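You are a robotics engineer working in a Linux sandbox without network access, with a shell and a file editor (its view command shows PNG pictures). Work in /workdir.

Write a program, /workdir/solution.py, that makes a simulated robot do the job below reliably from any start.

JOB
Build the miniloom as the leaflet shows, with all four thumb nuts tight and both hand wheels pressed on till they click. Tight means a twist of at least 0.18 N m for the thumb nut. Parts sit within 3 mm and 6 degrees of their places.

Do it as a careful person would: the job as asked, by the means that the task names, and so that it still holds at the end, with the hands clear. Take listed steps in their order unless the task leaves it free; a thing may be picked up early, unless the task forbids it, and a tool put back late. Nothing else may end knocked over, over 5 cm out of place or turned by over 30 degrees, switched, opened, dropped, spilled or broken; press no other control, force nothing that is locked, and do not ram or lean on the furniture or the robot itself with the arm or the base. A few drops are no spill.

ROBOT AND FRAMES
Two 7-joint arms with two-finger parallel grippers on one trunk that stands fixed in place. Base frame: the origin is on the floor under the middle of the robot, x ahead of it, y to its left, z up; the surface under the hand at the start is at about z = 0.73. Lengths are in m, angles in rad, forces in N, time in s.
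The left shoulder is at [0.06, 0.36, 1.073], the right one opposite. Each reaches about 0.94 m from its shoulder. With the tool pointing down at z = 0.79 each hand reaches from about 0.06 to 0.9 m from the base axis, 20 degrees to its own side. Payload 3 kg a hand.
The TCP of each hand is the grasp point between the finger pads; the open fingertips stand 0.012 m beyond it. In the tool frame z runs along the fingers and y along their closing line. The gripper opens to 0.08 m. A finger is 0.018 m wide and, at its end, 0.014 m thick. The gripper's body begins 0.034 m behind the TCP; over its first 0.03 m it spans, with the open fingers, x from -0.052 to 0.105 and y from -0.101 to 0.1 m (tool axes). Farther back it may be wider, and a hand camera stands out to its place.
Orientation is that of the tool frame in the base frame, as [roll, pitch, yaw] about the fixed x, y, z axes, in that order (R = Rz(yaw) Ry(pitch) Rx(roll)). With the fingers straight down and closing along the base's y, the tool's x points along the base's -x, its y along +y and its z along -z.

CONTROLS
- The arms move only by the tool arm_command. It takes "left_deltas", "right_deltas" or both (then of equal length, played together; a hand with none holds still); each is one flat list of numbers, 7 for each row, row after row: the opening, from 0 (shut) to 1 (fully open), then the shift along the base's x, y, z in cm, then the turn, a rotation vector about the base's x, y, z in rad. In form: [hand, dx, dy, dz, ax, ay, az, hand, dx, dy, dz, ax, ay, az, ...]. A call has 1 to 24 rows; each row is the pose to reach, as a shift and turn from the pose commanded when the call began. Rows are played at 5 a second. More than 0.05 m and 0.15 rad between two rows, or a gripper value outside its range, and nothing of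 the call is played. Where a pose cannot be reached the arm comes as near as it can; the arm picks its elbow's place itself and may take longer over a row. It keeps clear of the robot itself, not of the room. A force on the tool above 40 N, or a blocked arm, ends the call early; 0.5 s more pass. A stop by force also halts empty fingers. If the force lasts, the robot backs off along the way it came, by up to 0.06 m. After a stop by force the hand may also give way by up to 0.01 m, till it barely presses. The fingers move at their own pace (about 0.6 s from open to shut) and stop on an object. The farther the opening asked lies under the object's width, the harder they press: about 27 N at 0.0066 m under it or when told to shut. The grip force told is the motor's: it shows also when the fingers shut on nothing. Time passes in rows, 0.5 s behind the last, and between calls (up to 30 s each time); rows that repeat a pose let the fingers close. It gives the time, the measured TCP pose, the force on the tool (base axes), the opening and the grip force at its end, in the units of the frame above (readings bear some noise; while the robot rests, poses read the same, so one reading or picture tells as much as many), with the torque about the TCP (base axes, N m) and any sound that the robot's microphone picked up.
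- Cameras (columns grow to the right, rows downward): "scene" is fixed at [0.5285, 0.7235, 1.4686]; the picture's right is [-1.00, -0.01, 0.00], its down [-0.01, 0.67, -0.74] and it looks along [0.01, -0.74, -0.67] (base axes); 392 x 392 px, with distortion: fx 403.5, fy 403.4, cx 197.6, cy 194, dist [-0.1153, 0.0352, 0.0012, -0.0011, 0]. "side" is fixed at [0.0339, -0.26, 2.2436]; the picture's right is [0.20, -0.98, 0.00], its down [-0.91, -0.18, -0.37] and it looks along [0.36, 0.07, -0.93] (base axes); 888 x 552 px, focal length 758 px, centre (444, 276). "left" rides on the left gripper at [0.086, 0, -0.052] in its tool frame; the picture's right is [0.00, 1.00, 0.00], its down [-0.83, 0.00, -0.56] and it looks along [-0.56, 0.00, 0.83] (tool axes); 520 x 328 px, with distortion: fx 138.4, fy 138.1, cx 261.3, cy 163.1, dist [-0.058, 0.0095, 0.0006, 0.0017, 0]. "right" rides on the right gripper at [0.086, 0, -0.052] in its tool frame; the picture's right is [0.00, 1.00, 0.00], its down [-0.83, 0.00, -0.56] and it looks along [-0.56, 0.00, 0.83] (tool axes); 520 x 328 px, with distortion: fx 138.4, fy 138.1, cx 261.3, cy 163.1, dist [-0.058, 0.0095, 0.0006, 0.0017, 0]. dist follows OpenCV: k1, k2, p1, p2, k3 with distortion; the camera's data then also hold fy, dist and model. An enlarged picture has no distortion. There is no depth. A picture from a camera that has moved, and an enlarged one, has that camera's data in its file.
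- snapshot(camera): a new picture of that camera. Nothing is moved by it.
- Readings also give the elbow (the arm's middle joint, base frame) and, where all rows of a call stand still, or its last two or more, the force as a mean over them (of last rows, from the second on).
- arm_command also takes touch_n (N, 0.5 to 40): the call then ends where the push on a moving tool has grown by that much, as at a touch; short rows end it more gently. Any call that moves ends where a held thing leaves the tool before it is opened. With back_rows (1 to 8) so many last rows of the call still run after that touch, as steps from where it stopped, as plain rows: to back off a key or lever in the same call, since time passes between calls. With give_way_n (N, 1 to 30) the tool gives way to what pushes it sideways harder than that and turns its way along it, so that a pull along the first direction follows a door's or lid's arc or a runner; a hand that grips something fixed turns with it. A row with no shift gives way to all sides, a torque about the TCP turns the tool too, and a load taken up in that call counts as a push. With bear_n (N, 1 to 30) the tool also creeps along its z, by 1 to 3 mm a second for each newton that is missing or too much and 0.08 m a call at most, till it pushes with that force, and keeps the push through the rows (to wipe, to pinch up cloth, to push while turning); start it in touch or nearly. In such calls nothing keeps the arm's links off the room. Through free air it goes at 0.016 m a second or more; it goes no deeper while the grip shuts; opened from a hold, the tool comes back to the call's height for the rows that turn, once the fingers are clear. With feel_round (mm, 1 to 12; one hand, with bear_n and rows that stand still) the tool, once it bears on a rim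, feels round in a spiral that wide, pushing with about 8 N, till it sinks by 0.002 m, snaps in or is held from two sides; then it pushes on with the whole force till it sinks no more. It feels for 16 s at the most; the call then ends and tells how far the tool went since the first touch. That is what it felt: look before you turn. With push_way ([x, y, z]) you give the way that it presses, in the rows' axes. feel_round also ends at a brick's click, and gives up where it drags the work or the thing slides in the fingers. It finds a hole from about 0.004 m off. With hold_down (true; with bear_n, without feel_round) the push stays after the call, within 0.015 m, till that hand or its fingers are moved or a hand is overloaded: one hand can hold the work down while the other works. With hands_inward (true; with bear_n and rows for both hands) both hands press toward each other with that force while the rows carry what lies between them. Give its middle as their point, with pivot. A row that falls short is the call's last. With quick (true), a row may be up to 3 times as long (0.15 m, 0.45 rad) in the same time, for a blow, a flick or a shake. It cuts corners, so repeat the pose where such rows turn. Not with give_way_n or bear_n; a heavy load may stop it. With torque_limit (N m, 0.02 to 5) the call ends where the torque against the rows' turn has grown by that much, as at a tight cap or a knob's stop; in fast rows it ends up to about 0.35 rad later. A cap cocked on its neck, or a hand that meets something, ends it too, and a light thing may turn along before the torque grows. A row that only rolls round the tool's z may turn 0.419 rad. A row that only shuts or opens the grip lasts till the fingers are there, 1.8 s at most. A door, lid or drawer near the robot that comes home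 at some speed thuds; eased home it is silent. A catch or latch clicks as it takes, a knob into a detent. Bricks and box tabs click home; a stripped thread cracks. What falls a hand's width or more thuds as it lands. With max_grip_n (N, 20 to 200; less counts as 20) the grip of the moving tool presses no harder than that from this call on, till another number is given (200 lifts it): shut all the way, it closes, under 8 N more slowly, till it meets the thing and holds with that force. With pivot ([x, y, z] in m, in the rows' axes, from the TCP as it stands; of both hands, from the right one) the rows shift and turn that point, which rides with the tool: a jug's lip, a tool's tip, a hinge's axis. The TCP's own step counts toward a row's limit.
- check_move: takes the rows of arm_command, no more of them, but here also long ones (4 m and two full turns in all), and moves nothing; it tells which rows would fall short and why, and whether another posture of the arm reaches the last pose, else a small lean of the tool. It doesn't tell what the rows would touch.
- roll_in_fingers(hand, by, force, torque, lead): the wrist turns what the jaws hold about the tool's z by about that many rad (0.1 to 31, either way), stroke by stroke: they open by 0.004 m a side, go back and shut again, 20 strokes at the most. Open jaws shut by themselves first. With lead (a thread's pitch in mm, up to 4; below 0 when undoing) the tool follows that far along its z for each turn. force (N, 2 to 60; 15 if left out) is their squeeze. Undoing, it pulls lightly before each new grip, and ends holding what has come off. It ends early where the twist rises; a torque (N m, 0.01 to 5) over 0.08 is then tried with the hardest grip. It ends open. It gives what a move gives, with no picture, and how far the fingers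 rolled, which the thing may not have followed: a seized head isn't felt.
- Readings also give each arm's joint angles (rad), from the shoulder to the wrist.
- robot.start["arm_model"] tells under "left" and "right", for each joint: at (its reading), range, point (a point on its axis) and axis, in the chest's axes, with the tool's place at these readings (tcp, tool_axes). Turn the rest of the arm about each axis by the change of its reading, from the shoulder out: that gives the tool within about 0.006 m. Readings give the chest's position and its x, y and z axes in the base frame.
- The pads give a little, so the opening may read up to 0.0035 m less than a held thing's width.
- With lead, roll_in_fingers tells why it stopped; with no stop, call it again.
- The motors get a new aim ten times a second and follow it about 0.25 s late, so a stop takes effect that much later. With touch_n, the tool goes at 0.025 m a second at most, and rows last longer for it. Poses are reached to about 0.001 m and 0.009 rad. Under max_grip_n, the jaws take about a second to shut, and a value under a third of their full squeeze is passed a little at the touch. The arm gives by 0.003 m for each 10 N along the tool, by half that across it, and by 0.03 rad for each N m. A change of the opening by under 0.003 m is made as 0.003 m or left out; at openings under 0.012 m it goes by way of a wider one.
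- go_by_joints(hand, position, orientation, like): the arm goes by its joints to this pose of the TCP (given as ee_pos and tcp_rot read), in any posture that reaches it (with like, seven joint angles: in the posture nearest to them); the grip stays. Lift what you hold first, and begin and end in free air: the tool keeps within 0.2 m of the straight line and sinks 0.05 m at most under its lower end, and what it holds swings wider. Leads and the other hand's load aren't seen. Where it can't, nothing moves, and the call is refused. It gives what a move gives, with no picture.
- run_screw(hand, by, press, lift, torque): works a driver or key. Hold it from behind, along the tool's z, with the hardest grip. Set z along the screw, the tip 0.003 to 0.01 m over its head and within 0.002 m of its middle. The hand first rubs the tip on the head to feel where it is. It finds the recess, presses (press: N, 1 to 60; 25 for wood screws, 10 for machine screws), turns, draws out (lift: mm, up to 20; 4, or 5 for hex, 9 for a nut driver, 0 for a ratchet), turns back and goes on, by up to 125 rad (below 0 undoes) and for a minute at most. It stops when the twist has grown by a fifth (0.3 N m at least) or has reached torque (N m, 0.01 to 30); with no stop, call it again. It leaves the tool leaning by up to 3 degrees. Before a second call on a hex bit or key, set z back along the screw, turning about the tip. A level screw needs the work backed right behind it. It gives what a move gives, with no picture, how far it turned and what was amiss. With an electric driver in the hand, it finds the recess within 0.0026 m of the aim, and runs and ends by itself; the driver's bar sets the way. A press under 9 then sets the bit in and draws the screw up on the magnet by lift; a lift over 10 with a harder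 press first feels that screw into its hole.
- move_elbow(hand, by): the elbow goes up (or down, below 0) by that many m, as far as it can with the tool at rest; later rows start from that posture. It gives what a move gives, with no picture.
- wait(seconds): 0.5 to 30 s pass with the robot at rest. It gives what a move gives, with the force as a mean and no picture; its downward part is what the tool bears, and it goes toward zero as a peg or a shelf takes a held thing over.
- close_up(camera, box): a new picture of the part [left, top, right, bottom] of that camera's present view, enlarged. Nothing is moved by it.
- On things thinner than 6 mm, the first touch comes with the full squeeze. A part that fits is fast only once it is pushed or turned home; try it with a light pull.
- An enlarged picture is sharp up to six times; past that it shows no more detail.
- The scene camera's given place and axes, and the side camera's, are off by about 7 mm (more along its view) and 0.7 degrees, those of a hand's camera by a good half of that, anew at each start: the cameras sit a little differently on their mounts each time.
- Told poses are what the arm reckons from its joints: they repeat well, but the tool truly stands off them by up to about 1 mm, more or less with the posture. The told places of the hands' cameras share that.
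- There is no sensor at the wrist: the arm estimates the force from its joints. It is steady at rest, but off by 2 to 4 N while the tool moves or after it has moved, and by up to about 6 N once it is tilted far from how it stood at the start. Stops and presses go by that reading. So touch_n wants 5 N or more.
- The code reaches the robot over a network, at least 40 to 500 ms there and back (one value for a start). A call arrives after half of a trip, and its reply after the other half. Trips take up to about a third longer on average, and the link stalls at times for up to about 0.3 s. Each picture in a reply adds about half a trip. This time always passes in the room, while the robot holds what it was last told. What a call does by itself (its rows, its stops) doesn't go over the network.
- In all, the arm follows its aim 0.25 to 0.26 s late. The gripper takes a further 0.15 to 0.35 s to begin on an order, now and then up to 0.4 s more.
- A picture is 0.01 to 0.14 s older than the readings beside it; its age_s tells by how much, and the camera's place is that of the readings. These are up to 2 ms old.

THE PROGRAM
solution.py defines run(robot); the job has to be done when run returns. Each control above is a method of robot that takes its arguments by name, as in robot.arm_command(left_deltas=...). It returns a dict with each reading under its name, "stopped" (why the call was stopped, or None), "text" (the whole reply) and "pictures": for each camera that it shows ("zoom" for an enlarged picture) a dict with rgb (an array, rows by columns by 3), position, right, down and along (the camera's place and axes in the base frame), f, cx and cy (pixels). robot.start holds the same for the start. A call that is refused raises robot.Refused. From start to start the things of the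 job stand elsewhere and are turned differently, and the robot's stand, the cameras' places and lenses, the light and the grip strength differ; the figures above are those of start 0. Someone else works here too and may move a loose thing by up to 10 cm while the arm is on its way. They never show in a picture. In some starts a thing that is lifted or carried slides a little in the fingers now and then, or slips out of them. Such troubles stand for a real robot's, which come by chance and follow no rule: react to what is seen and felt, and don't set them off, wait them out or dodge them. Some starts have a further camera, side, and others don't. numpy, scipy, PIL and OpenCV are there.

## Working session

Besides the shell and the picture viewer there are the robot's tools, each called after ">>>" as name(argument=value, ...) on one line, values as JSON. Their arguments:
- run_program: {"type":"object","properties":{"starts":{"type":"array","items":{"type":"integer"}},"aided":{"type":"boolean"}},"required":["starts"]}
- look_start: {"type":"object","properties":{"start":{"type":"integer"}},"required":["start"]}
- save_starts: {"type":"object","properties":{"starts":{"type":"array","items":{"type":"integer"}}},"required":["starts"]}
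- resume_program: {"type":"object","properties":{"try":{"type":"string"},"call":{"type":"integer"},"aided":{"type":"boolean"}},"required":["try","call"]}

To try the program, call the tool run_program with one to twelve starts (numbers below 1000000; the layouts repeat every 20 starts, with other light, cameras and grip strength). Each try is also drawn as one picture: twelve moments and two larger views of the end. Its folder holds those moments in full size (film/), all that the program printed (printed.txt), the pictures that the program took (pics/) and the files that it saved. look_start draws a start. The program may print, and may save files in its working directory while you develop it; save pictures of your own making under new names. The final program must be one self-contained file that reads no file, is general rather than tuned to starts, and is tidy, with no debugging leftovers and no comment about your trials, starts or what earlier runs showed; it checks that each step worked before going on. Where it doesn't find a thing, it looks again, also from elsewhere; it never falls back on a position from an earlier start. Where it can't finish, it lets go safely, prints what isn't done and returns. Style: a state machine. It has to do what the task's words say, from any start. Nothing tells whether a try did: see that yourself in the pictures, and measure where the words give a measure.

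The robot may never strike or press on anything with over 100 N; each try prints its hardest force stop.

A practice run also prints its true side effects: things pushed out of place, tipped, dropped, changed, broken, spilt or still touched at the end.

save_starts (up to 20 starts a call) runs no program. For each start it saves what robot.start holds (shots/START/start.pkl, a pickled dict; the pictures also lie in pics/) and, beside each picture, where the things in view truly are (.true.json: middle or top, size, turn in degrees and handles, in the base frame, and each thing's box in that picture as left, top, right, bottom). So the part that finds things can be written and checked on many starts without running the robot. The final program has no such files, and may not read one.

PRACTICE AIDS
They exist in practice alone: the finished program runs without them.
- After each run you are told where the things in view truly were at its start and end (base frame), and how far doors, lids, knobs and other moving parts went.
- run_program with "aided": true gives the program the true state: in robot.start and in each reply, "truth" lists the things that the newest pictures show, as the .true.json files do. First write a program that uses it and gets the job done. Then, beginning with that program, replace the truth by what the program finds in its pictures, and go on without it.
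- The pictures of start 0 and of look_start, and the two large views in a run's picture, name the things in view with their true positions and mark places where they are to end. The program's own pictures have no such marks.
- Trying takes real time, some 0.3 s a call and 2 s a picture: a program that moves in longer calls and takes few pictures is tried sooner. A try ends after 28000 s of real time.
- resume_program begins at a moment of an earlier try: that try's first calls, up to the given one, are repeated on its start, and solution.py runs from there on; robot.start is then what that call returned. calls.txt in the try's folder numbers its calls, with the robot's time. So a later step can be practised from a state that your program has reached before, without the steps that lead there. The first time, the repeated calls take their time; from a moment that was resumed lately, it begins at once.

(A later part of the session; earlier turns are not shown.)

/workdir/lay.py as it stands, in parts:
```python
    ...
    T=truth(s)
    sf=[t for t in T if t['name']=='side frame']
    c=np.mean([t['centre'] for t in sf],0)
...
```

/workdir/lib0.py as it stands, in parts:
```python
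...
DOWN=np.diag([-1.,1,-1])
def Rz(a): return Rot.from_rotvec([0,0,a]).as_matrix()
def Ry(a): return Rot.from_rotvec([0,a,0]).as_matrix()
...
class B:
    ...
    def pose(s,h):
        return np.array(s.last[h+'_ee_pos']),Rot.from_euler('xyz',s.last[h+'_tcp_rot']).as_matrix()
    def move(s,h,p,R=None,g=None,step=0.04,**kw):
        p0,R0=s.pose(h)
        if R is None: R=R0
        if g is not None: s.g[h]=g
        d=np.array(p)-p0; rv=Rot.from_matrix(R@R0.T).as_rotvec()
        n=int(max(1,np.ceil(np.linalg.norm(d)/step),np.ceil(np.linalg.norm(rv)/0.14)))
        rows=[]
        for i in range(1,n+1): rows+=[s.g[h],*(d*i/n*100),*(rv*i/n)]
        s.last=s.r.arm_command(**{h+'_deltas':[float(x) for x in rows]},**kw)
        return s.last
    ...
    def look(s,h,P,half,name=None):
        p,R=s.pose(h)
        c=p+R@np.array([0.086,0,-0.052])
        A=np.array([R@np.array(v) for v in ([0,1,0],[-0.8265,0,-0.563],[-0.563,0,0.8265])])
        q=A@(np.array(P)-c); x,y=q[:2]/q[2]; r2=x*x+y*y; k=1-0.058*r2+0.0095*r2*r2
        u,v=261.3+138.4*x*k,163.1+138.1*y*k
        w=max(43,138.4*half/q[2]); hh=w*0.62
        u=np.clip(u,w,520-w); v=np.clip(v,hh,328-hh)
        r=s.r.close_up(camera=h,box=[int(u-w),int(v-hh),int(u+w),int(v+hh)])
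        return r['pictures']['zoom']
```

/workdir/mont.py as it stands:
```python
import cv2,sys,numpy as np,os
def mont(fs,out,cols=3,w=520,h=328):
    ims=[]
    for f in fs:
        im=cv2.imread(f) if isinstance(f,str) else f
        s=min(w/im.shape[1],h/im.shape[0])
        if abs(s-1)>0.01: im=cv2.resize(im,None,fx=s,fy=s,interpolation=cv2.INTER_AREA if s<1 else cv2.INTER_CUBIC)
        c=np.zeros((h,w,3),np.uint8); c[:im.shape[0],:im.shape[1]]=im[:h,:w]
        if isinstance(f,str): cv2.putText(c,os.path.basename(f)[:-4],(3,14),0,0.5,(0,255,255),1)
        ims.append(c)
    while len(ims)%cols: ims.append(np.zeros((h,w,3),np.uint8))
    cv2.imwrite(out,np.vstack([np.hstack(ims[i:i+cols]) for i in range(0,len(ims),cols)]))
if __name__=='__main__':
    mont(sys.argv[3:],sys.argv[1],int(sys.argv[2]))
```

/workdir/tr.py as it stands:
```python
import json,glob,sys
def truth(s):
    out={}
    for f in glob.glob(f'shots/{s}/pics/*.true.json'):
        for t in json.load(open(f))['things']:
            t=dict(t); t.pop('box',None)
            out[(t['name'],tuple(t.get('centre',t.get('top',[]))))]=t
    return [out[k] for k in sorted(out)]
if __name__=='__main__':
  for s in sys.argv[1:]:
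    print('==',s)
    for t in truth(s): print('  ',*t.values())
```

View /workdir/pics/lay.png

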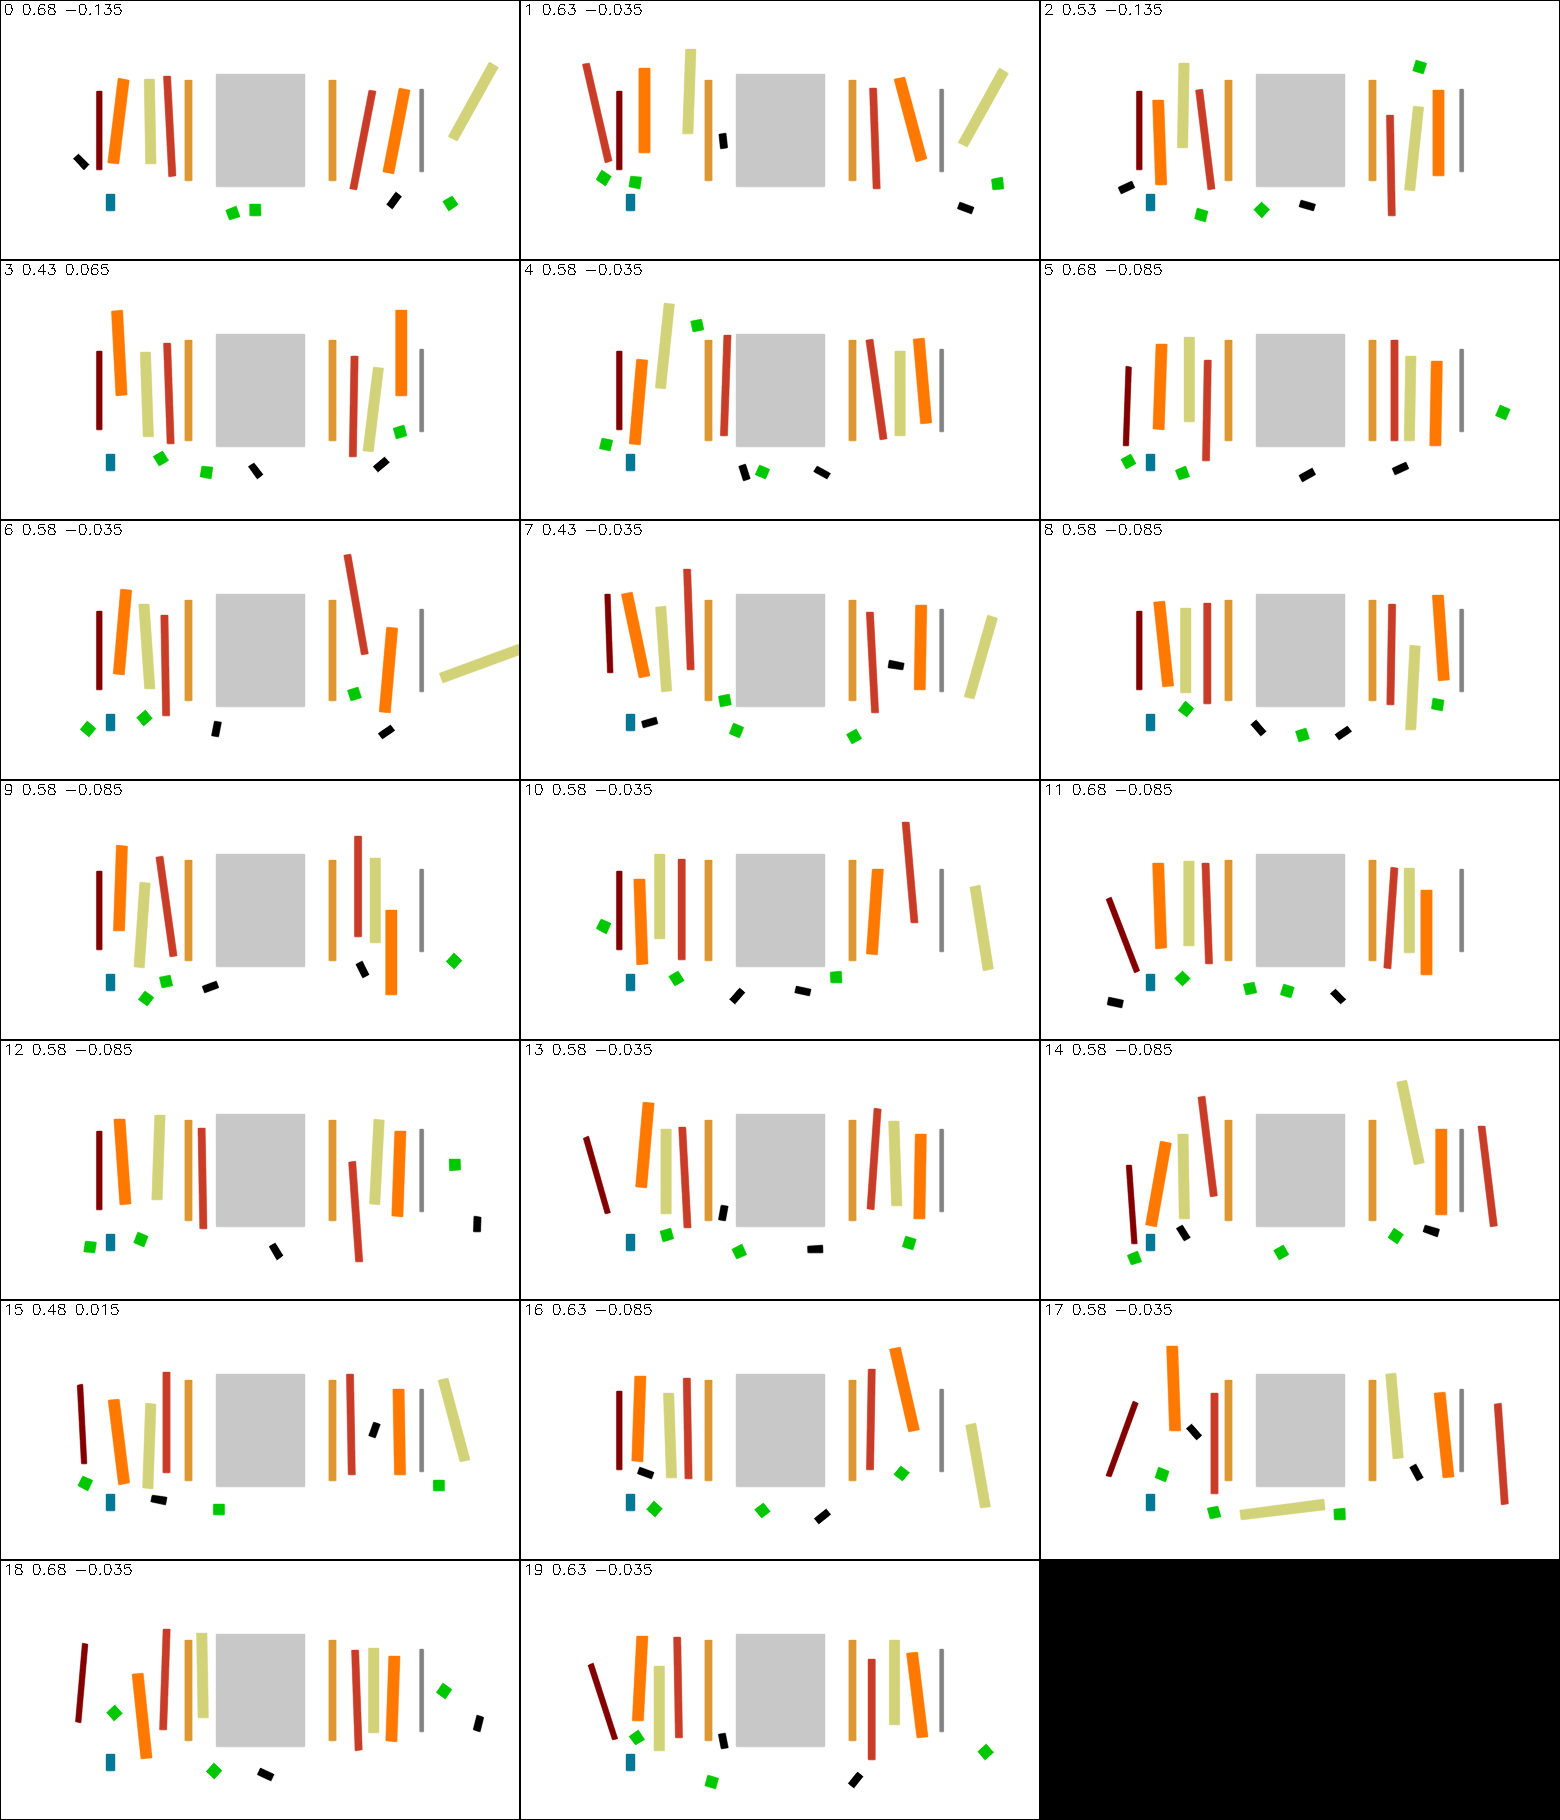

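```bash
cd /workdir; python3 - <<'E'
from mont import mont
import pickle,cv2,numpy as np
from tr import truth
ims=[]
for s in range(20):
    d=pickle.load(open(f'shots/{s}/start.pkl','rb'));p=d['pictures']['side']
    T=truth(s); c=np.mean([t['centre'] for t in T if t['name']=='side frame'],0)
    v,u=np.mgrid[:260,:520]
    P=np.stack([c[0]+(150-u*0-v)/350,c[1]+(250-u)/350,np.full(u.shape,0.735)],-1)-p['position']
    z=P@p['along']
    im=cv2.remap(p['rgb'][...,::-1].copy(),(p['cx']+p['f']*(P@p['right'])/z).astype('f4'),(p['cy']+p['f']*(P@p['down'])/z).astype('f4'),cv2.INTER_CUBIC)
    cv2.putText(im,str(s),(3,14),0,0.5,(0,255,255),1);ims.append(im)
mont(ims,'pics/m1.png',3,520,260)
E
```

```text
(no output)
```

View /workdir/pics/m1.png

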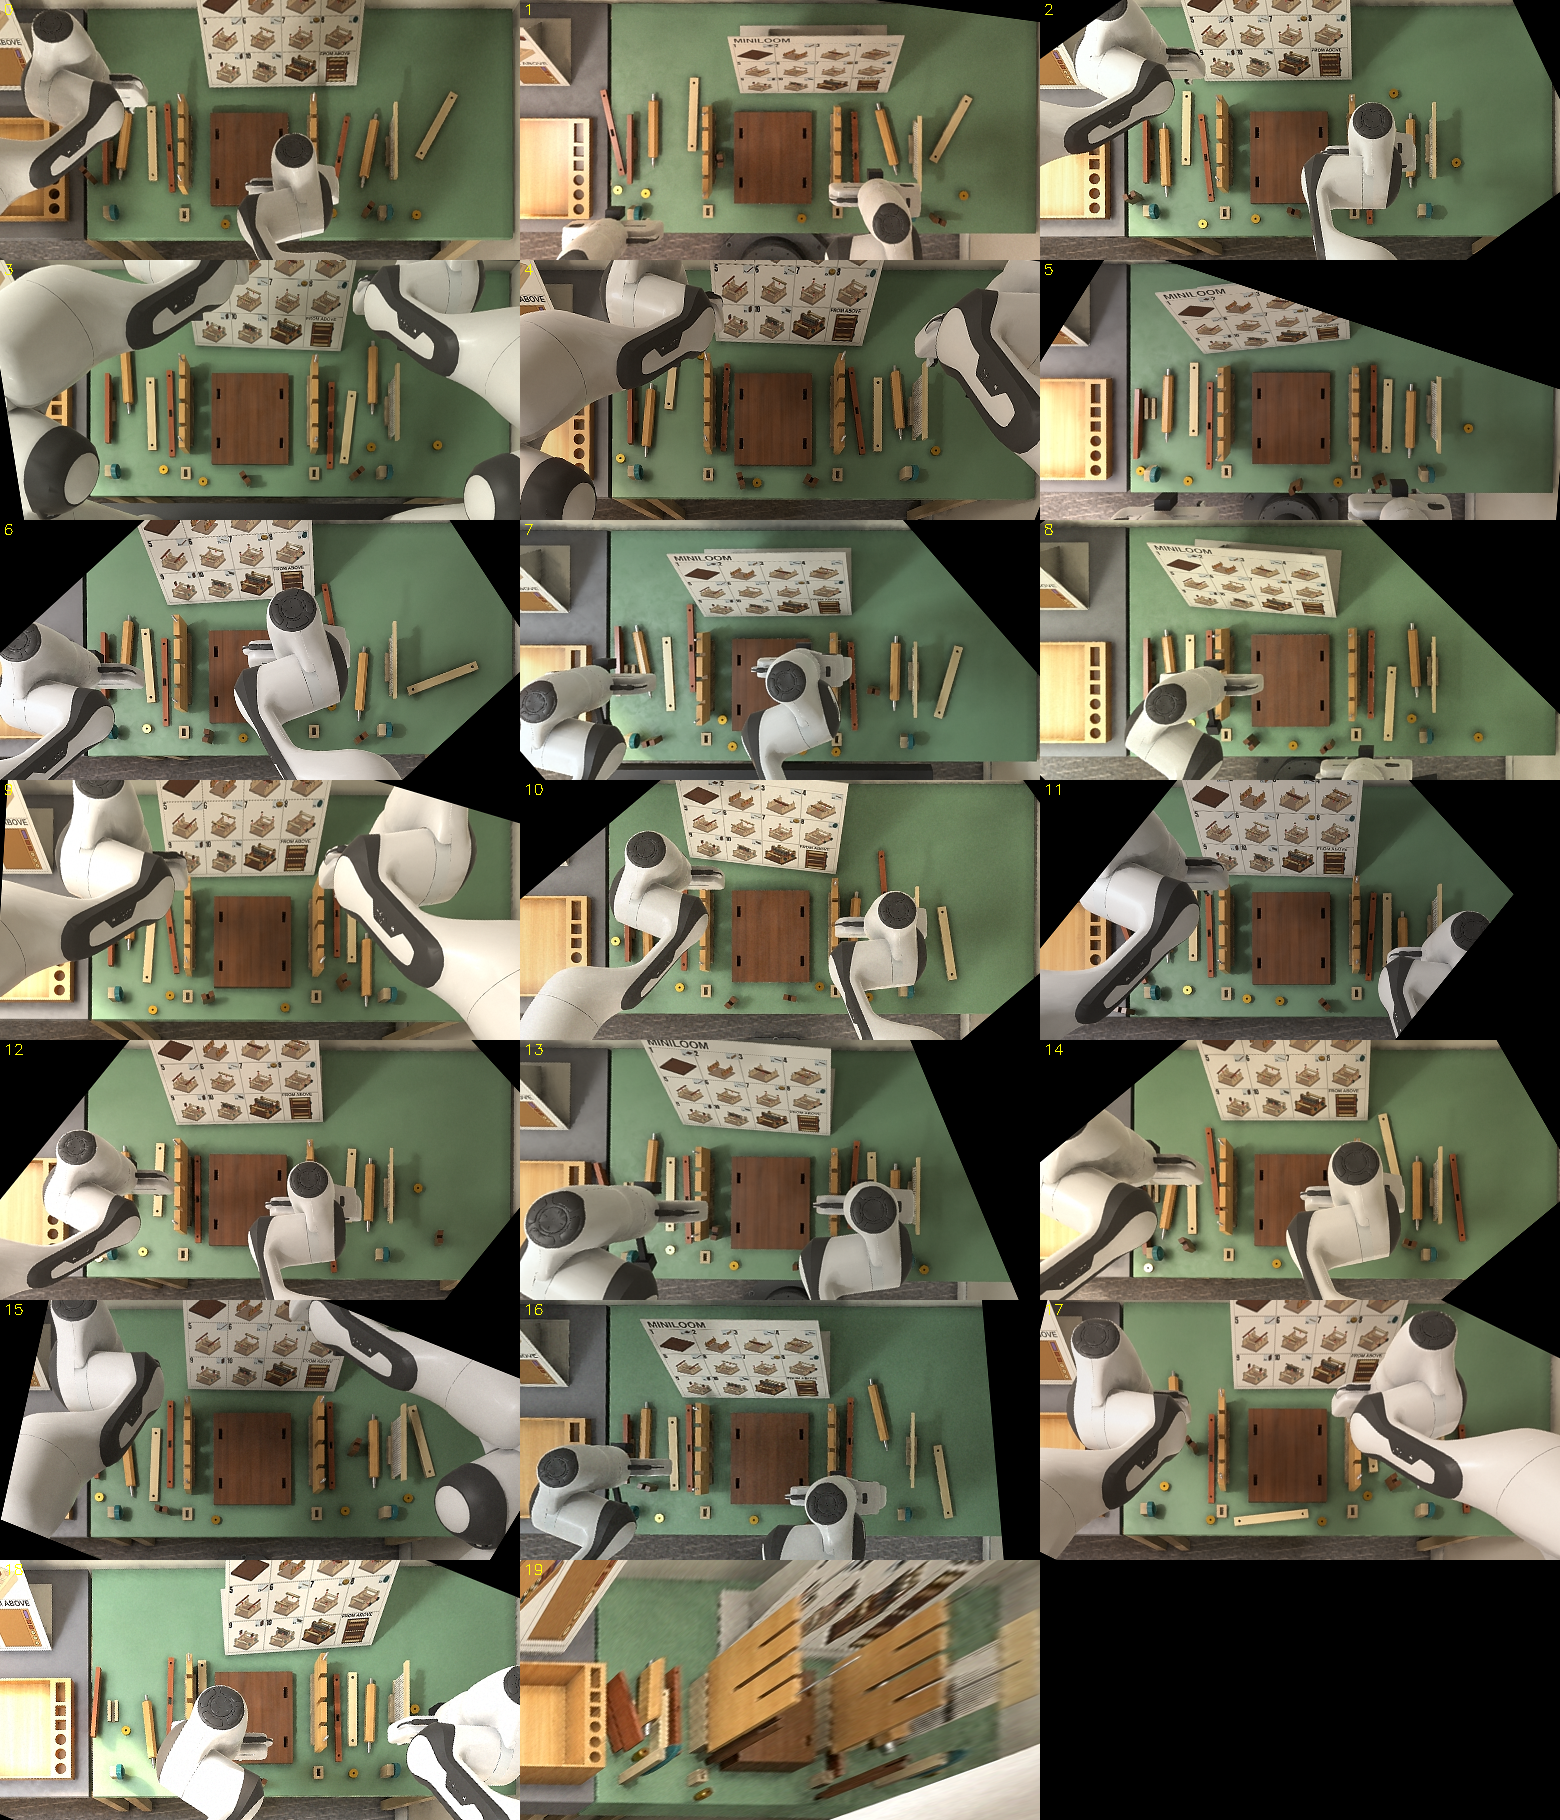

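```bash
cd /workdir
python3 - <<'E'
s=open('lib0.py').read()
s=s.replace("        s.last=s.r.arm_command(","        rows+=rows[-7:]*min(2,24-n)\n        s.last=s.r.arm_command(")
s+='''    def cam_at(s,h,c,R):
        return s.move(h,np.array(c)-R@np.array([0.086,0,-0.052]),R)
'''
open('lib0.py','w').write(s)
E
cat lib0.py > solution.py; cat >> solution.py <<'E'
def run(robot):
    import time
    b=B(robot); C=np.array([0.68,-0.135,0.745])
    def shot(h,box=(120,0,400,176)):
        t=time.time(); robot.close_up(camera=h,box=list(box)); print(h,b.pose(h)[0],b.last['stopped'],round(time.time()-t,2))
    b.move('left',[0.45,0.45,1.05])
    for yaw,dz,tilt in ((0,0.28,0),(-1.5,0.25,0),(0,0.2,0.3),(1.5,0.25,0),(0,0.25,-0.3)):
        R=Rz(yaw)@Ry(tilt)@DOWN
        b.cam_at('right',C+Rz(yaw)@Ry(tilt)@np.array([-0.25*dz,0,dz]),R); shot('right')
    b.move('right',[0.45,-0.45,1.05],DOWN)
    for yaw,dz,tilt in ((0,0.28,0),(-1.5,0.25,0),(0,0.2,0.3),(1.0,0.25,0),(0,0.25,-0.3)):
        R=Rz(yaw)@Ry(tilt)@DOWN
        b.cam_at('left',C+Rz(yaw)@Ry(tilt)@np.array([-0.25*dz,0,dz]),R); shot('left')
    # lift the left frame and show it
    b.move('left',[0.68+0.03,0.045,0.9],DOWN,0.5)
    b.move('left',[0.68+0.03,0.045,0.80]); print(b.last['text'])
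    b.move('left',b.pose('left')[0],g=0,max_grip_n=60); print(b.last['text'])
    b.move('left',[0.68+0.03,0.045,0.92]); print(b.last['text'])
    robot.snapshot(camera='left')
    b.cam_at('right',[0.68,-0.22,0.88],Rz(1.57)@Ry(-0.75)@DOWN); print(b.last['stopped'])
    robot.snapshot(camera='right')
    b.look('right',[0.68,0.045,0.9],0.15); b.look('right',[0.6,0.045,0.89],0.09); b.look('right',[0.70,0.045,0.98],0.15)
    b.move('left',[0.68+0.03,0.12,0.92]);b.move('left',[0.68+0.03,0.12,0.92],Rz(-1.57)@DOWN)
    b.look('right',[0.71,0.12,0.98],0.18); b.look('right',[0.71,0.05,0.88],0.08)
    b.move('left',[0.55,0.4,1.0],DOWN)
    b.cam_at('right',[0.68,0.02,0.9],Rz(1.57)@DOWN); b.look('right',[0.68,0.045,0.74],0.13)
    b.cam_at('right',[0.59,-0.05,0.85],Rz(1.57)@DOWN); b.look('right',[0.60,-0.045,0.745],0.03)
    b.cam_at('right',[0.69,0.09,0.85],Rz(1.57)@DOWN); b.look('right',[0.69,0.09,0.74],0.03)
    b.cam_at('right',[0.59,0.105,0.87],Rz(1.57)@DOWN); b.look('right',[0.59,0.11,0.74],0.07)
E
```

```text
(no output)
```

>>> run_program(starts=[0], aided=true)

```text
start 0: the program ran to its end; ended at 63 s after 45 calls; force stops 0; side effects: sl frame0 is still touched; picture: runs/006_start0/film.png
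truly, at the start (base frame, m): side frame middle [0.68, 0.045, 0.79], turned -90.0 degrees; keeper strip middle [0.691, 0.092, 0.735], turned -87.0 degrees; cross rail middle [0.703, 0.141, 0.736], turned 1.0 degrees; loom beam middle [0.703, 0.22, 0.743], turned -97.0 degrees; heddle block middle [0.602, 0.313, 0.76], turned -46.0 degrees; side frame middle [0.68, -0.315, 0.79], turned -90.0 degrees; keeper strip middle [0.657, -0.391, 0.735], turned 79.0 degrees; cross rail middle [0.752, -0.667, 0.736], turned 151.0 degrees; loom beam middle [0.679, -0.475, 0.743], turned -101.0 degrees; heddle block middle [0.505, -0.469, 0.76], turned 53.0 degrees; stretcher middle [0.68, 0.268, 0.747], turned 0.0 degrees; small heddle middle [0.68, -0.538, 0.773], turned 0.0 degrees; thumb nut middle [0.473, -0.066, 0.736], turned -161.0 degrees; thumb nut middle [0.481, -0.122, 0.736], turned -179.0 degrees; hand wheel middle [0.5, 0.24, 0.761], turned 90.0 degrees; thumb nut middle [0.498, -0.61, 0.736], turned -148.0 degrees
truly, at the end (base frame, m): side frame middle [0.52, 0.4, 0.992], turned -91.0 degrees; keeper strip middle [0.691, 0.092, 0.735], turned -87.0 degrees; cross rail middle [0.703, 0.141, 0.736], turned 1.0 degrees; loom beam middle [0.703, 0.22, 0.743], turned -97.0 degrees; heddle block middle [0.602, 0.313, 0.76], turned -46.0 degrees; side frame middle [0.68, -0.315, 0.79], turned -90.0 degrees; keeper strip middle [0.657, -0.391, 0.735], turned 79.0 degrees; cross rail middle [0.752, -0.667, 0.736], turned 151.0 degrees; loom beam middle [0.679, -0.475, 0.743], turned -101.0 degrees; heddle block middle [0.505, -0.469, 0.76], turned 53.0 degrees; stretcher middle [0.68, 0.268, 0.747], turned 0.0 degrees; small heddle middle [0.68, -0.538, 0.773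], turned 0.0 degrees; thumb nut middle [0.473, -0.066, 0.736], turned -161.0 degrees; hand wheel middle [0.5, 0.24, 0.761], turned 90.0 degrees; thumb nut middle [0.498, -0.61, 0.736], turned -148.0 degrees; thumb nut middle [0.503, -0.371, 0.736], turned -86.0 degrees
3.138]
left_force: [0.0, 0.3, -0.9]
left_mean force: [0.84, 0.75, -1.18]
left_wrist_torque: [-0.16, -0.08, -0.07]
left_grip_width: 0.04
left_gripper_force: 0.0
left_joint angles: [0.421, 0.892, 0.038, 1.429, -0.037, 0.82, 0.468]
left_elbow: [0.3299, 0.2349, 1.2068]
right_ee_pos: [0.4505, -0.4499, 1.0496]
right_tcp_rot: [3.14, -0.002, 3.136]
right_force: [2.1, -0.8, -0.2]
right_mean force: [2.06, -1.09, -0.45]
right_wrist_torque: [0.26, 0.19, 0.23]
right_grip_width: 0.0801
right_gripper_force: 0.0
right_joint angles: [-0.059, -0.428, -0.162, 2.564, -0.077, 1.005, -0.159]
right_elbow: [0.0019, -0.37, 1.394]
left joints allow a turn about the tool's z of: [4.538, -1.92]
chest position: [0.0, -0.0001, 1.0728]
chest axes: [[1.0, 0.0, 0.0], [0.0, 1.0, 0.0], [0.0, 0.0, 1.0]]
time_s: 40.9
left_ee_pos: [0.7101, 0.0443, 0.7988]
left_tcp_rot: [-3.14, 0.0, 3.138]
left_force: [0.2, 0.2, -0.5]
left_mean force: [0.36, 0.51, -1.02]
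left_wrist_torque: [-0.02, 0.25, -0.05]
left_grip_width: 0.016
left_gripper_force: 26.3
left_joint angles: [0.422, 0.892, 0.038, 1.429, -0.037, 0.82, 0.468]
left_elbow: [0.3299, 0.2349, 1.2068]
right_ee_pos: [0.4505, -0.4499, 1.0496]
right_tcp_rot: [3.14, -0.002, 3.136]
right_force: [2.1, -0.9, -0.2]
right_mean force: [2.07, -0.86, -0.19]
right_wrist_torque: [0.27, 0.19, 0.23]
right_grip_width: 0.0801
right_gripper_force: 0.0
right_joint angles: [-0.059, -0.428, -0.162, 2.564, -0.077, 1.005, -0.159]
right_elbow: [0.0019, -0.37, 1.394]
left joints allow a turn about the tool's z of: [4.538, -1.92]
chest position: [0.0, -0.0001, 1.0728]
chest axes: [[1.0, 0.0, 0.0], [0.0, 1.0, 0.0], [0.0, 0.0, 1.0]]
time_s: 42.6
left_ee_pos: [0.7095, 0.0453, 0.9207]
left_tcp_rot: [-3.138, 0.0, 3.138]
left_force: [0.8, 0.4, -3.9]
left_mean force: [0.78, 0.51, -3.65]
left_wrist_torque: [-0.09, -0.04, 0.0]
left_grip_width: 0.016
left_gripper_force: 27.1
left_joint angles: [0.415, 0.693, 0.044, 1.443, -0.03, 1.005, 0.464]
left_elbow: [0.3009, 0.2491, 1.2641]
right_ee_pos: [0.4505, -0.4499, 1.0496]
right_tcp_rot: [3.14, -0.003, 3.136]
right_force: [2.3, -0.8, -0.1]
right_mean force: [2.29, -0.8, -0.11]
right_wrist_torque: [0.22, 0.22, 0.17]
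right_grip_width: 0.0801
right_gripper_force: 0.0
right_joint angles: [-0.059, -0.428, -0.162, 2.564, -0.077, 1.005, -0.159]
right_elbow: [0.0019, -0.37, 1.394]
left joints allow a turn about the tool's z of: [4.538, -1.745]
chest position: [0.0, -0.0001, 1.0728]
chest axes: [[1.0, 0.0, 0.0], [0.0, 1.0, 0.0], [0.0, 0.0, 1.0]]
None
```

```bash
cd /workdir; D=$(ls -d runs/* | tail -1); F=($(ls $D/pics/*.png | tail -n +5)); python3 mont.py pics/m1.png 3 ${F[@]:0:3} ${F[@]:10:12}; ls $D/pics/*.png | xargs -n1 basename | tr '\n' ' '
```

```text
000_left.png 000_right.png 000_scene.png 000_side.png 004_zoom.png 006_zoom.png 009_zoom.png 011_zoom.png 014_zoom.png 018_zoom.png 020_zoom.png 022_zoom.png 025_zoom.png 027_zoom.png 033_left.png 036_right.png 037_zoom.png 038_zoom.png 039_zoom.png 043_zoom.png 044_zoom.png 048_zoom.png 050_zoom.png 052_zoom.png 055_zoom.png 
```

View /workdir/pics/m1.png

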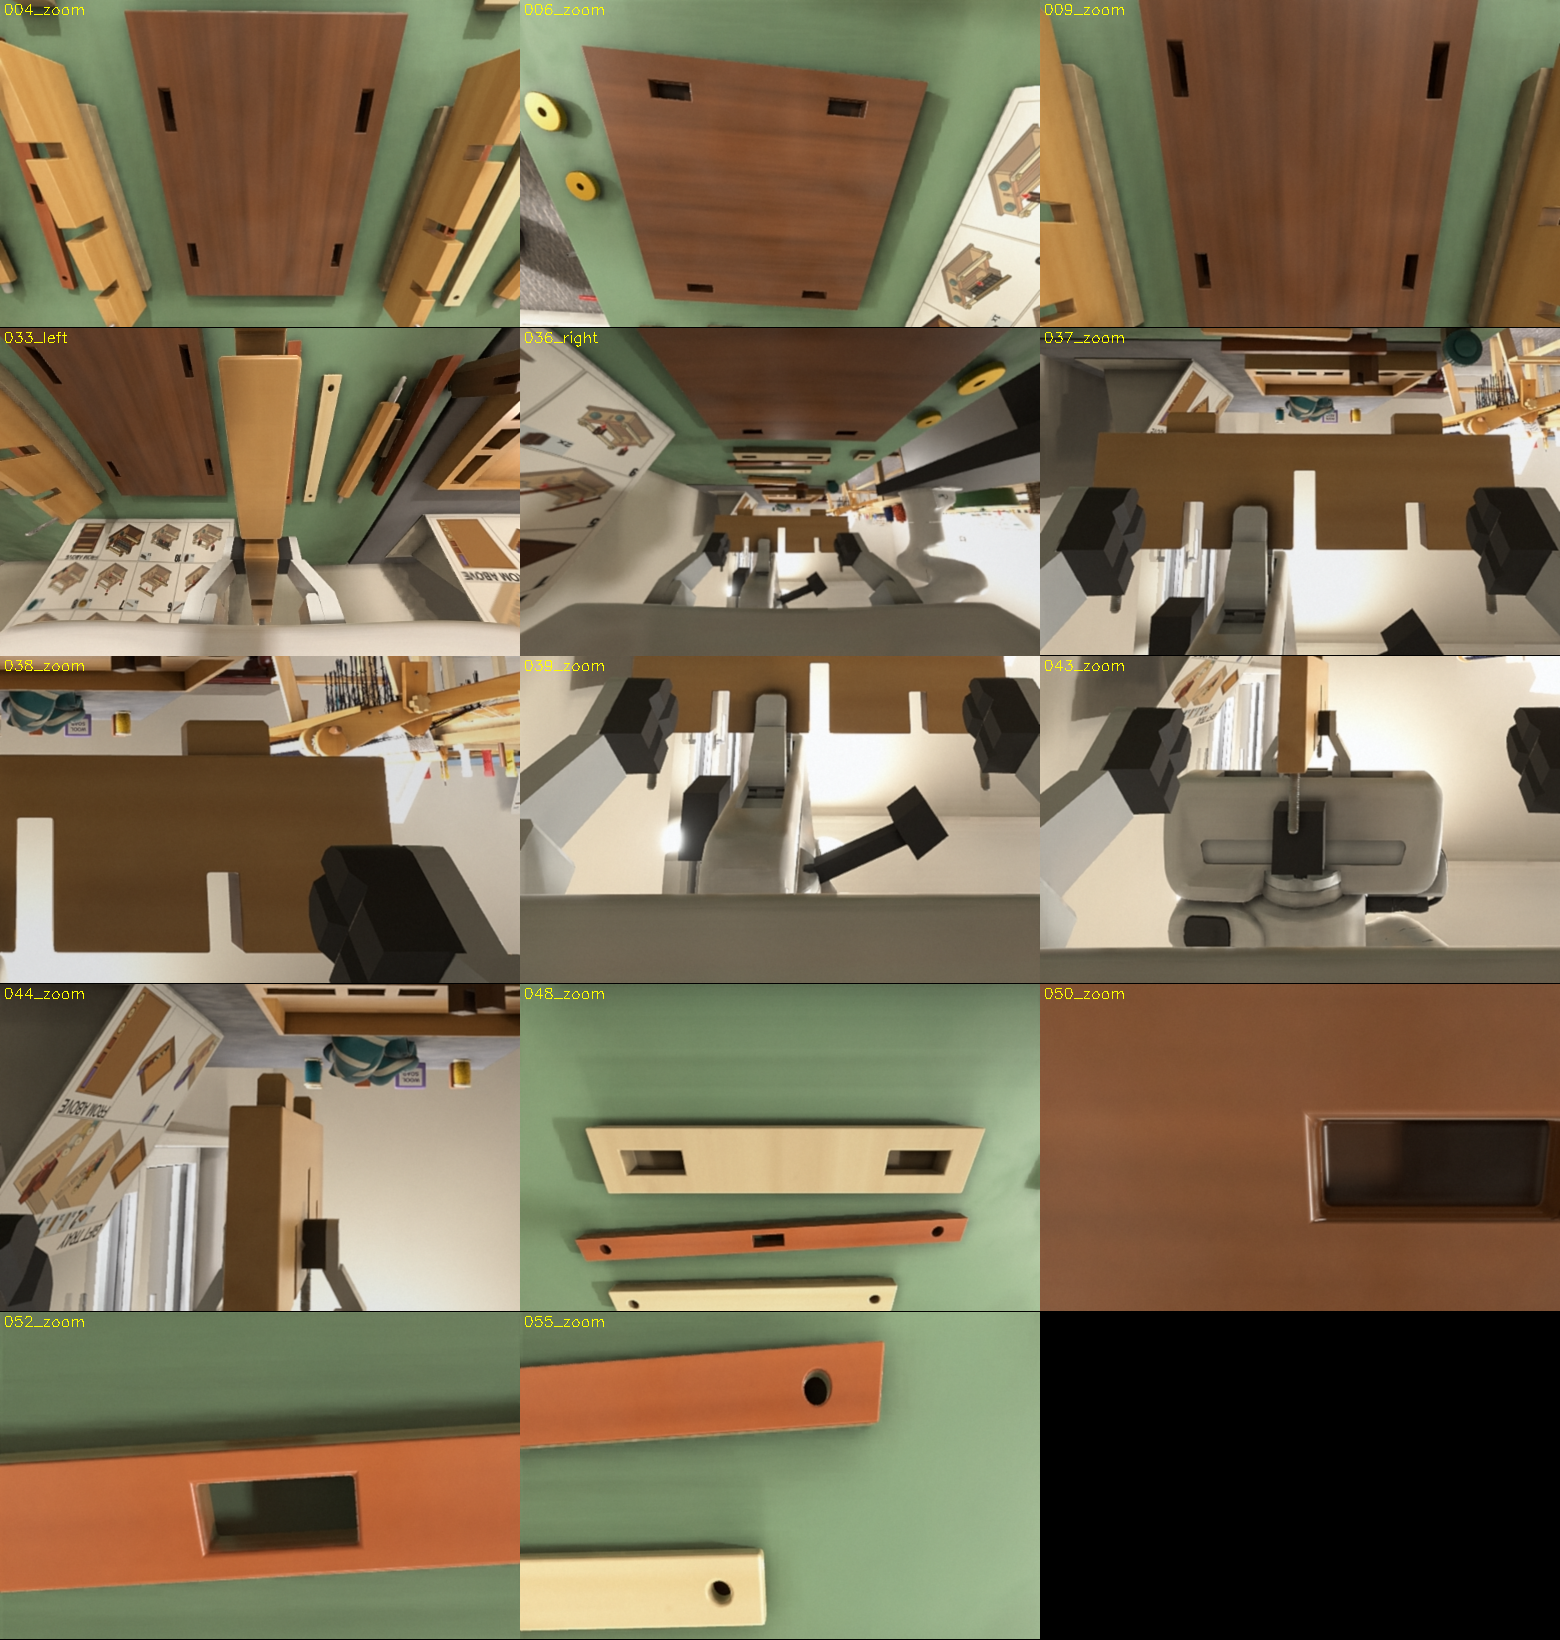

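```bash
mkdir -p /workdir/src; cd /workdir; cat > src/a_geom.py <<'E'
import itertools

import cv2
import numpy as np
from scipy import ndimage
from scipy.spatial import ConvexHull
from scipy.spatial.transform import Rotation

MM = 0.001
X, Y, Z = np.eye(3)


# ---------------------------------------------------------------- poses

def turn(vector):
    return Rotation.from_rotvec(vector).as_matrix()


def turn_of(matrix):
    return Rotation.from_matrix(matrix).as_rotvec()


def pose(position=(0, 0, 0), rotation=None):
    result = np.eye(4)
    result[:3, 3] = position
    if rotation is not None:
        result[:3, :3] = rotation
    return result


def inverse(frame):
    return pose(-frame[:3, :3].T @ frame[:3, 3], frame[:3, :3].T)


def carry(frame, points):
    return np.asarray(points, float) @ frame[:3, :3].T + frame[:3, 3]


def shifted(frame, shift):
    return pose(frame[:3, 3] + shift, frame[:3, :3])


def nudged(frame, step):
    """The frame shifted by step[:3] and turned by step[3:] about its own origin."""
    return pose(frame[:3, 3] + step[:3], turn(step[3:]) @ frame[:3, :3])


def step_between(first, second):
    return np.r_[second[:3, 3] - first[:3, 3], turn_of(second[:3, :3] @ first[:3, :3].T)]


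def length(vectors):
    return np.linalg.norm(vectors, axis=-1)


def unit(vectors):
    return vectors / np.maximum(length(vectors), 1e-12)[..., None]


def wrap(angle):
    return (angle + np.pi) % (2 * np.pi) - np.pi


# ---------------------------------------------------------------- shapes

class Prism:
    """A convex outline (mm, anticlockwise) drawn out along a coordinate axis."""

    def __init__(self, outline, axis, low, high, smooth=False):
        outline = np.asarray(outline, float)
        self.smooth = smooth
        self.axis = np.eye(3)[axis]
        across = np.eye(3)[[(axis + 1) % 3, (axis + 2) % 3]]
        self.rings = [(outline @ across + level * self.axis) * MM for level in (low, high)]
        self.corners = np.vstack(self.rings)
        self.sides = unit(np.cross(np.roll(self.rings[0], -1, 0) - self.rings[0], self.axis))
        self.normals = np.vstack([self.sides, -self.axis, self.axis])
        self.offsets = (self.corners @ self.normals.T).max(0)

    def distance(self, points):
        """Height over the farthest face: below zero inside."""
        return (points @ self.normals.T - self.offsets).max(-1)

    def edges(self):
        """Start, end, the two faces' normals, and whether it shows only as an outline."""
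        count = len(self.sides)
        for i, side in enumerate(self.sides):
            for ring, cap in zip(self.rings, (-self.axis, self.axis)):
                yield ring[i], ring[(i + 1) % count], side, cap, False
            yield self.rings[0][i], self.rings[1][i], side, self.sides[i - 1], self.smooth

    def hides(self, eye, points, grow):
        """Whether the lines from the eye to the points pass through the prism."""
        room = self.offsets + grow - self.normals @ eye
        rate = (points - eye) @ self.normals.T
        rate[np.abs(rate) < 1e-12] = 1e-12
        at = room / rate
        enter = np.where(rate < 0, at, 0).max(1)
        leave = np.where(rate > 0, at, 1).min(1)
        return np.maximum(enter, 0) < np.minimum(leave, 1)


def box(x, y, z):
    """A box from three spans (mm); a plain number stands for plus and minus that."""
    (x0, x1), (y0, y1), (z0, z1) = [(-s, s) if np.isscalar(s) else sorted(s) for s in (x, y, z)]
    return Prism([(x0, y0), (x1, y0), (x1, y1), (x0, y1)], 2, z0, z1)


def rod(axis, radius, low, high, centre=(0, 0), facets=24, smooth=True):
    angles = (np.arange(facets) + 0.5) * 2 * np.pi / facets
    outline = np.c_[np.cos(angles), np.sin(angles)] * radius + centre
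    return Prism(outline, axis, low, high, smooth)


class Shape:
    """Prisms less holes, with points sampled along the edges that a camera can see."""

    def __init__(self, solids, holes=(), spacing=2.5):
        self.solids, self.holes = list(solids), list(holes)
        self.corners = np.vstack([solid.corners for solid in self.solids])
        rows = []
        for prism in self.solids + self.holes:
            is_hole = prism in self.holes
            for start, end, first, second, outline_only in prism.edges():
                if is_hole and abs(second @ prism.axis) < 0.5:
                    continue
                count = int(length(end - start) / (spacing * MM) + 1.137)
                for share in (np.arange(count) + 0.5) / count:
                    rows.append(np.r_[start + share * (end - start), unit(end - start),
                                      -first if is_hole else first, second, outline_only, is_hole])
        rows = np.array(rows)
        points, first, second = rows[:, :3], rows[:, 6:9], rows[:, 9:12]
        probe = 0.3 * MM
        real = self.holds(points - probe * (first + second))
        for a, b in ((1, 1), (1, -0.5), (-0.5, 1)):
            real &= ~self.holds(points + probe * (a * first + b * second))
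        rows = rows[real]
        self.points, self.tangents = rows[:, :3], rows[:, 3:6]
        self.outline_only, self.on_hole = rows[:, 12] > 0, rows[:, 13] > 0
        self.first = np.where(self.on_hole[:, None], rows[:, 9:12], rows[:, 6:9])
        self.second = rows[:, 9:12]

    def holds(self, points):
        inside = np.any([solid.distance(points) < 0 for solid in self.solids], 0)
        for hole in self.holes:
            inside &= hole.distance(points) > 0
        return inside

    def distance(self, points):
        return np.min([solid.distance(points) for solid in self.solids], 0)

    def hides(self, eye, points, grow):
        return np.any([solid.hides(eye, points, grow) for solid in self.solids], 0)

    def edges_seen_from(self, eye):
        """Indices of the edge points that face the eye, and which of them lie on the outline."""
        sight = unit(eye - self.points)
        first, second = (sight * self.first).sum(1), (sight * self.second).sum(1)
        outline = (first > 0) != (second > 0)
        crease = (np.minimum(first, second) > 0.2) & ~self.outline_only
        crease &= ((self.first * self.second).sum(1) < 0.5) | self.on_hole
        index = np.flatnonzero(outline | crease)
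        index = index[~self.hides(eye, self.points[index], -0.3 * MM)]
        return index, (outline | self.on_hole)[index]
E
cat > src/c_vision.py <<'E'


# ---------------------------------------------------------------- pictures

CONTRAST = np.array([[0.33, 0.34, 0.33], [1.2, -1.2, 0], [0.3, 0.3, -0.6]], np.float32)


class View:
    """A picture with its camera. `mount` corrects the told place of the camera."""

    def __init__(self, picture, mount=None, blockers=()):
        self.rgb = np.asarray(picture['rgb'], np.float32)
        self.contrast = cv2.GaussianBlur(self.rgb @ CONTRAST.T, (0, 0), 0.7)
        axes = np.array([picture[name] for name in ('right', 'down', 'along')], float).T
        self.told = pose(picture['position'], Rotation.from_matrix(axes).as_matrix())
        self.focal = np.array([picture['f'], picture.get('fy', picture['f'])], float)
        self.centre = np.array([picture['cx'], picture['cy']], float) - 0.5
        self.dist = np.asarray(picture.get('dist', np.zeros(5)), float)
        self.blockers = list(blockers)
        self.remount(np.eye(4) if mount is None else mount)

    def remount(self, mount):
        self.camera = self.told @ mount
        self.eye = self.camera[:3, 3]

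    def project(self, points):
        """Pixels of the points, and whether they lie in the picture."""
        local = carry(inverse(self.camera), points)
        flat = local[..., :2] / np.maximum(local[..., 2:], 1e-3)
        square = np.minimum((flat ** 2).sum(-1, keepdims=True), 6)
        pixels = flat * (1 + self.dist[0] * square + self.dist[1] * square ** 2) * self.focal + self.centre
        size = np.array(self.rgb.shape[1::-1])
        return pixels, (local[..., 2] > 0.02) & ((pixels > 2) & (pixels < size - 3)).all(-1)

    def unhidden(self, points, bodies):
        free = np.ones(len(points), bool)
        for shape, frame in list(bodies) + self.blockers:
            into = inverse(frame)
            free[free] = ~shape.hides(carry(into, self.eye), carry(into, points[free]), 0.5 * MM)
        return free


def sample(image, pixels):
    pixels = np.asarray(pixels, np.float32)
    return cv2.remap(image, pixels[..., 0], pixels[..., 1], cv2.INTER_LINEAR, borderMode=cv2.BORDER_REPLICATE)


class Edges:
    """The edge points of one body that one view shows, to be matched with the picture."""

    def __init__(self, view, shape, frame, others):
        self.view, self.shape = view, shape
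        index, outline = shape.edges_seen_from(carry(inverse(frame), view.eye))
        points = carry(frame, shape.points[index])
        keep = view.project(points)[1]
        keep[keep] = view.unhidden(points[keep], others)
        self.index, self.outline = index[keep], outline[keep]

    def match(self, frame, reach):
        """For each point: its place, the way across its edge, how far off (m) the picture's
        edge lies that way, the size of a pixel there, and the edge's strength."""
        view = self.view
        points = carry(frame, self.shape.points[self.index])
        tangents = self.shape.tangents[self.index] @ frame[:3, :3].T
        across = unit(np.cross(tangents, points - view.eye))
        pixels = view.project(points)[0]
        along = unit(view.project(points + 1e-4 * tangents)[0] - pixels)
        normal = along[:, ::-1] * (1, -1)
        scale = ((view.project(points + 1e-4 * across)[0] - pixels) * normal).sum(1) / 1e-4
        normal, scale = normal * np.sign(scale)[:, None], np.maximum(np.abs(scale), 1)
        span = np.clip(reach * scale, 2, 40)
        steps = np.arange(-np.ceil(span.max()) - 2, np.ceil(span.max()) + 3)
        line = pixels[:, None] + steps[None, :, None] * normal[:, None]
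        profile = sum(sample(view.contrast, line + side * along[:, None]) for side in (-1.0, 0.0, 1.0)) / 3
        slope = length(profile[:, 2:] - profile[:, :-2])
        slope /= profile[:, :, 0].mean(1, keepdims=True) + 40
        before, middle, after, steps = slope[:, :-2], slope[:, 1:-1], slope[:, 2:], steps[2:-2]
        peaks = (middle >= before) & (middle > after) & (np.abs(steps) <= span[:, None])
        best = np.argmax(peaks * np.sqrt(middle) * np.exp(-(steps / span[:, None]) ** 2), 1)
        pick = np.arange(len(best)), best
        bend = np.minimum(before[pick] + after[pick] - 2 * middle[pick], -1e-9)
        offset = steps[best] + np.clip(0.5 * (before[pick] - after[pick]) / bend, -0.5, 0.5)
        return points, across, offset / scale, 1 / scale, middle[pick] * peaks[pick]

    def equations(self, frame, reach):
        """Points, ways across, misses and their weights."""
        points, across, miss, pixel, strength = self.match(frame, reach)
        trust = np.clip(strength / 0.1 - 0.2, 0, 1) * np.where(self.outline, 1, 0.3)
        return points, across, miss, trust / (pixel ** 2 + (0.5 * MM) ** 2)


def robust_step(rows, miss, weight, scale, stiffness, strayed):
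    """A least-squares step that sheds outliers; a prior pulls back what has strayed."""
    step = np.zeros(rows.shape[1])
    for width in (2 * scale, scale, scale, scale):
        share = weight / (1 + ((miss - rows @ step) / width) ** 2) ** 2
        weighted = rows * share[:, None]
        step = np.linalg.solve(weighted.T @ rows + np.diag(stiffness), weighted.T @ miss - stiffness * strayed)
    return step
E
cat > dev.py <<'E'
import glob,json,os,sys
for _f in sorted(glob.glob('/workdir/src/*.py')): exec(compile(open(_f).read(),_f,'exec'))
from mont import mont
def pic(f):
    j=json.load(open(f[:-3]+'json')); j['rgb']=cv2.imread(f)[...,::-1].copy(); return j
def ray(v,px):
    d=np.r_[(np.array(px)-v.centre)/v.focal,1]; return v.camera[:3,:3]@d
def hit(v,px,axis,val):
    d=ray(v,px); return v.eye+d*(val-v.eye[axis])/d[axis]
def overlay(v,bodies,s=2,others=()):
    im=cv2.resize(v.rgb[...,::-1].astype(np.uint8),None,fx=s,fy=s,interpolation=cv2.INTER_CUBIC)
    for i,(sh,T) in enumerate(bodies):
        e=Edges(v,sh,T,[b for k,b in enumerate(bodies) if k!=i]+list(others))
        px=v.project(carry(T,sh.points[e.index]))[0]
        for p,o in zip(px,e.outline): cv2.circle(im,tuple(np.int32(((p+.5)*s-.5)*16)),12,(255,0,255) if o else (255,255,0),-1,cv2.LINE_AA,4)
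    return im
def ortho(v,origin,u,w,ur,wr,ppm=4,grid=10):
    a=np.arange(ur[0]*ppm,ur[1]*ppm)/ppm; b=np.arange(wr[1]*ppm,wr[0]*ppm,-1)/ppm
    P=np.array(origin)+MM*(a[None,:,None]*np.array(u)+b[:,None,None]*np.array(w))
    px,ok=v.project(P); im=(sample(v.rgb,px)*ok[...,None])[...,::-1].astype(np.uint8).copy(); o=im.copy()
    for i,x in enumerate(a):
        if x%grid==0: o[:,i]=255; cv2.putText(im,f'{x:.0f}',(i+1,10),0,0.33,(0,255,255),1) if x%(2*grid)==0 else 0
    for i,x in enumerate(b):
        if x%grid==0: o[i]=255; cv2.putText(im,f'{x:.0f}',(1,i-1),0,0.33,(0,255,255),1)
    return cv2.addWeighted(im,0.8,o,0.2,0)
E
python3 - <<'E'
from dev import *
v=View(pic('runs/006_start0/pics/006_zoom.png'))
for p in [(63,46),(406,83),(339,310),(135,298),(150,90),(327,107),(294,295),(180,288),(130,81),(171,100)]: print(np.round((hit(v,p,2,0.746)-[0.68,-0.135,0])*1000,1))
E
```

```text
[-155.5  112.2  746. ]
[104.3 110.7 746. ]
[ 106.8 -109.2  746. ]
[-155.6 -108.4  746. ]
[-96.8  92.3 746. ]
[ 45.6  92.  746. ]
[ 44.5 -90.1 746. ]
[-97.  -89.7 746. ]
[-111.2   96.5  746. ]
[-81.1  87.4 746. ]
```

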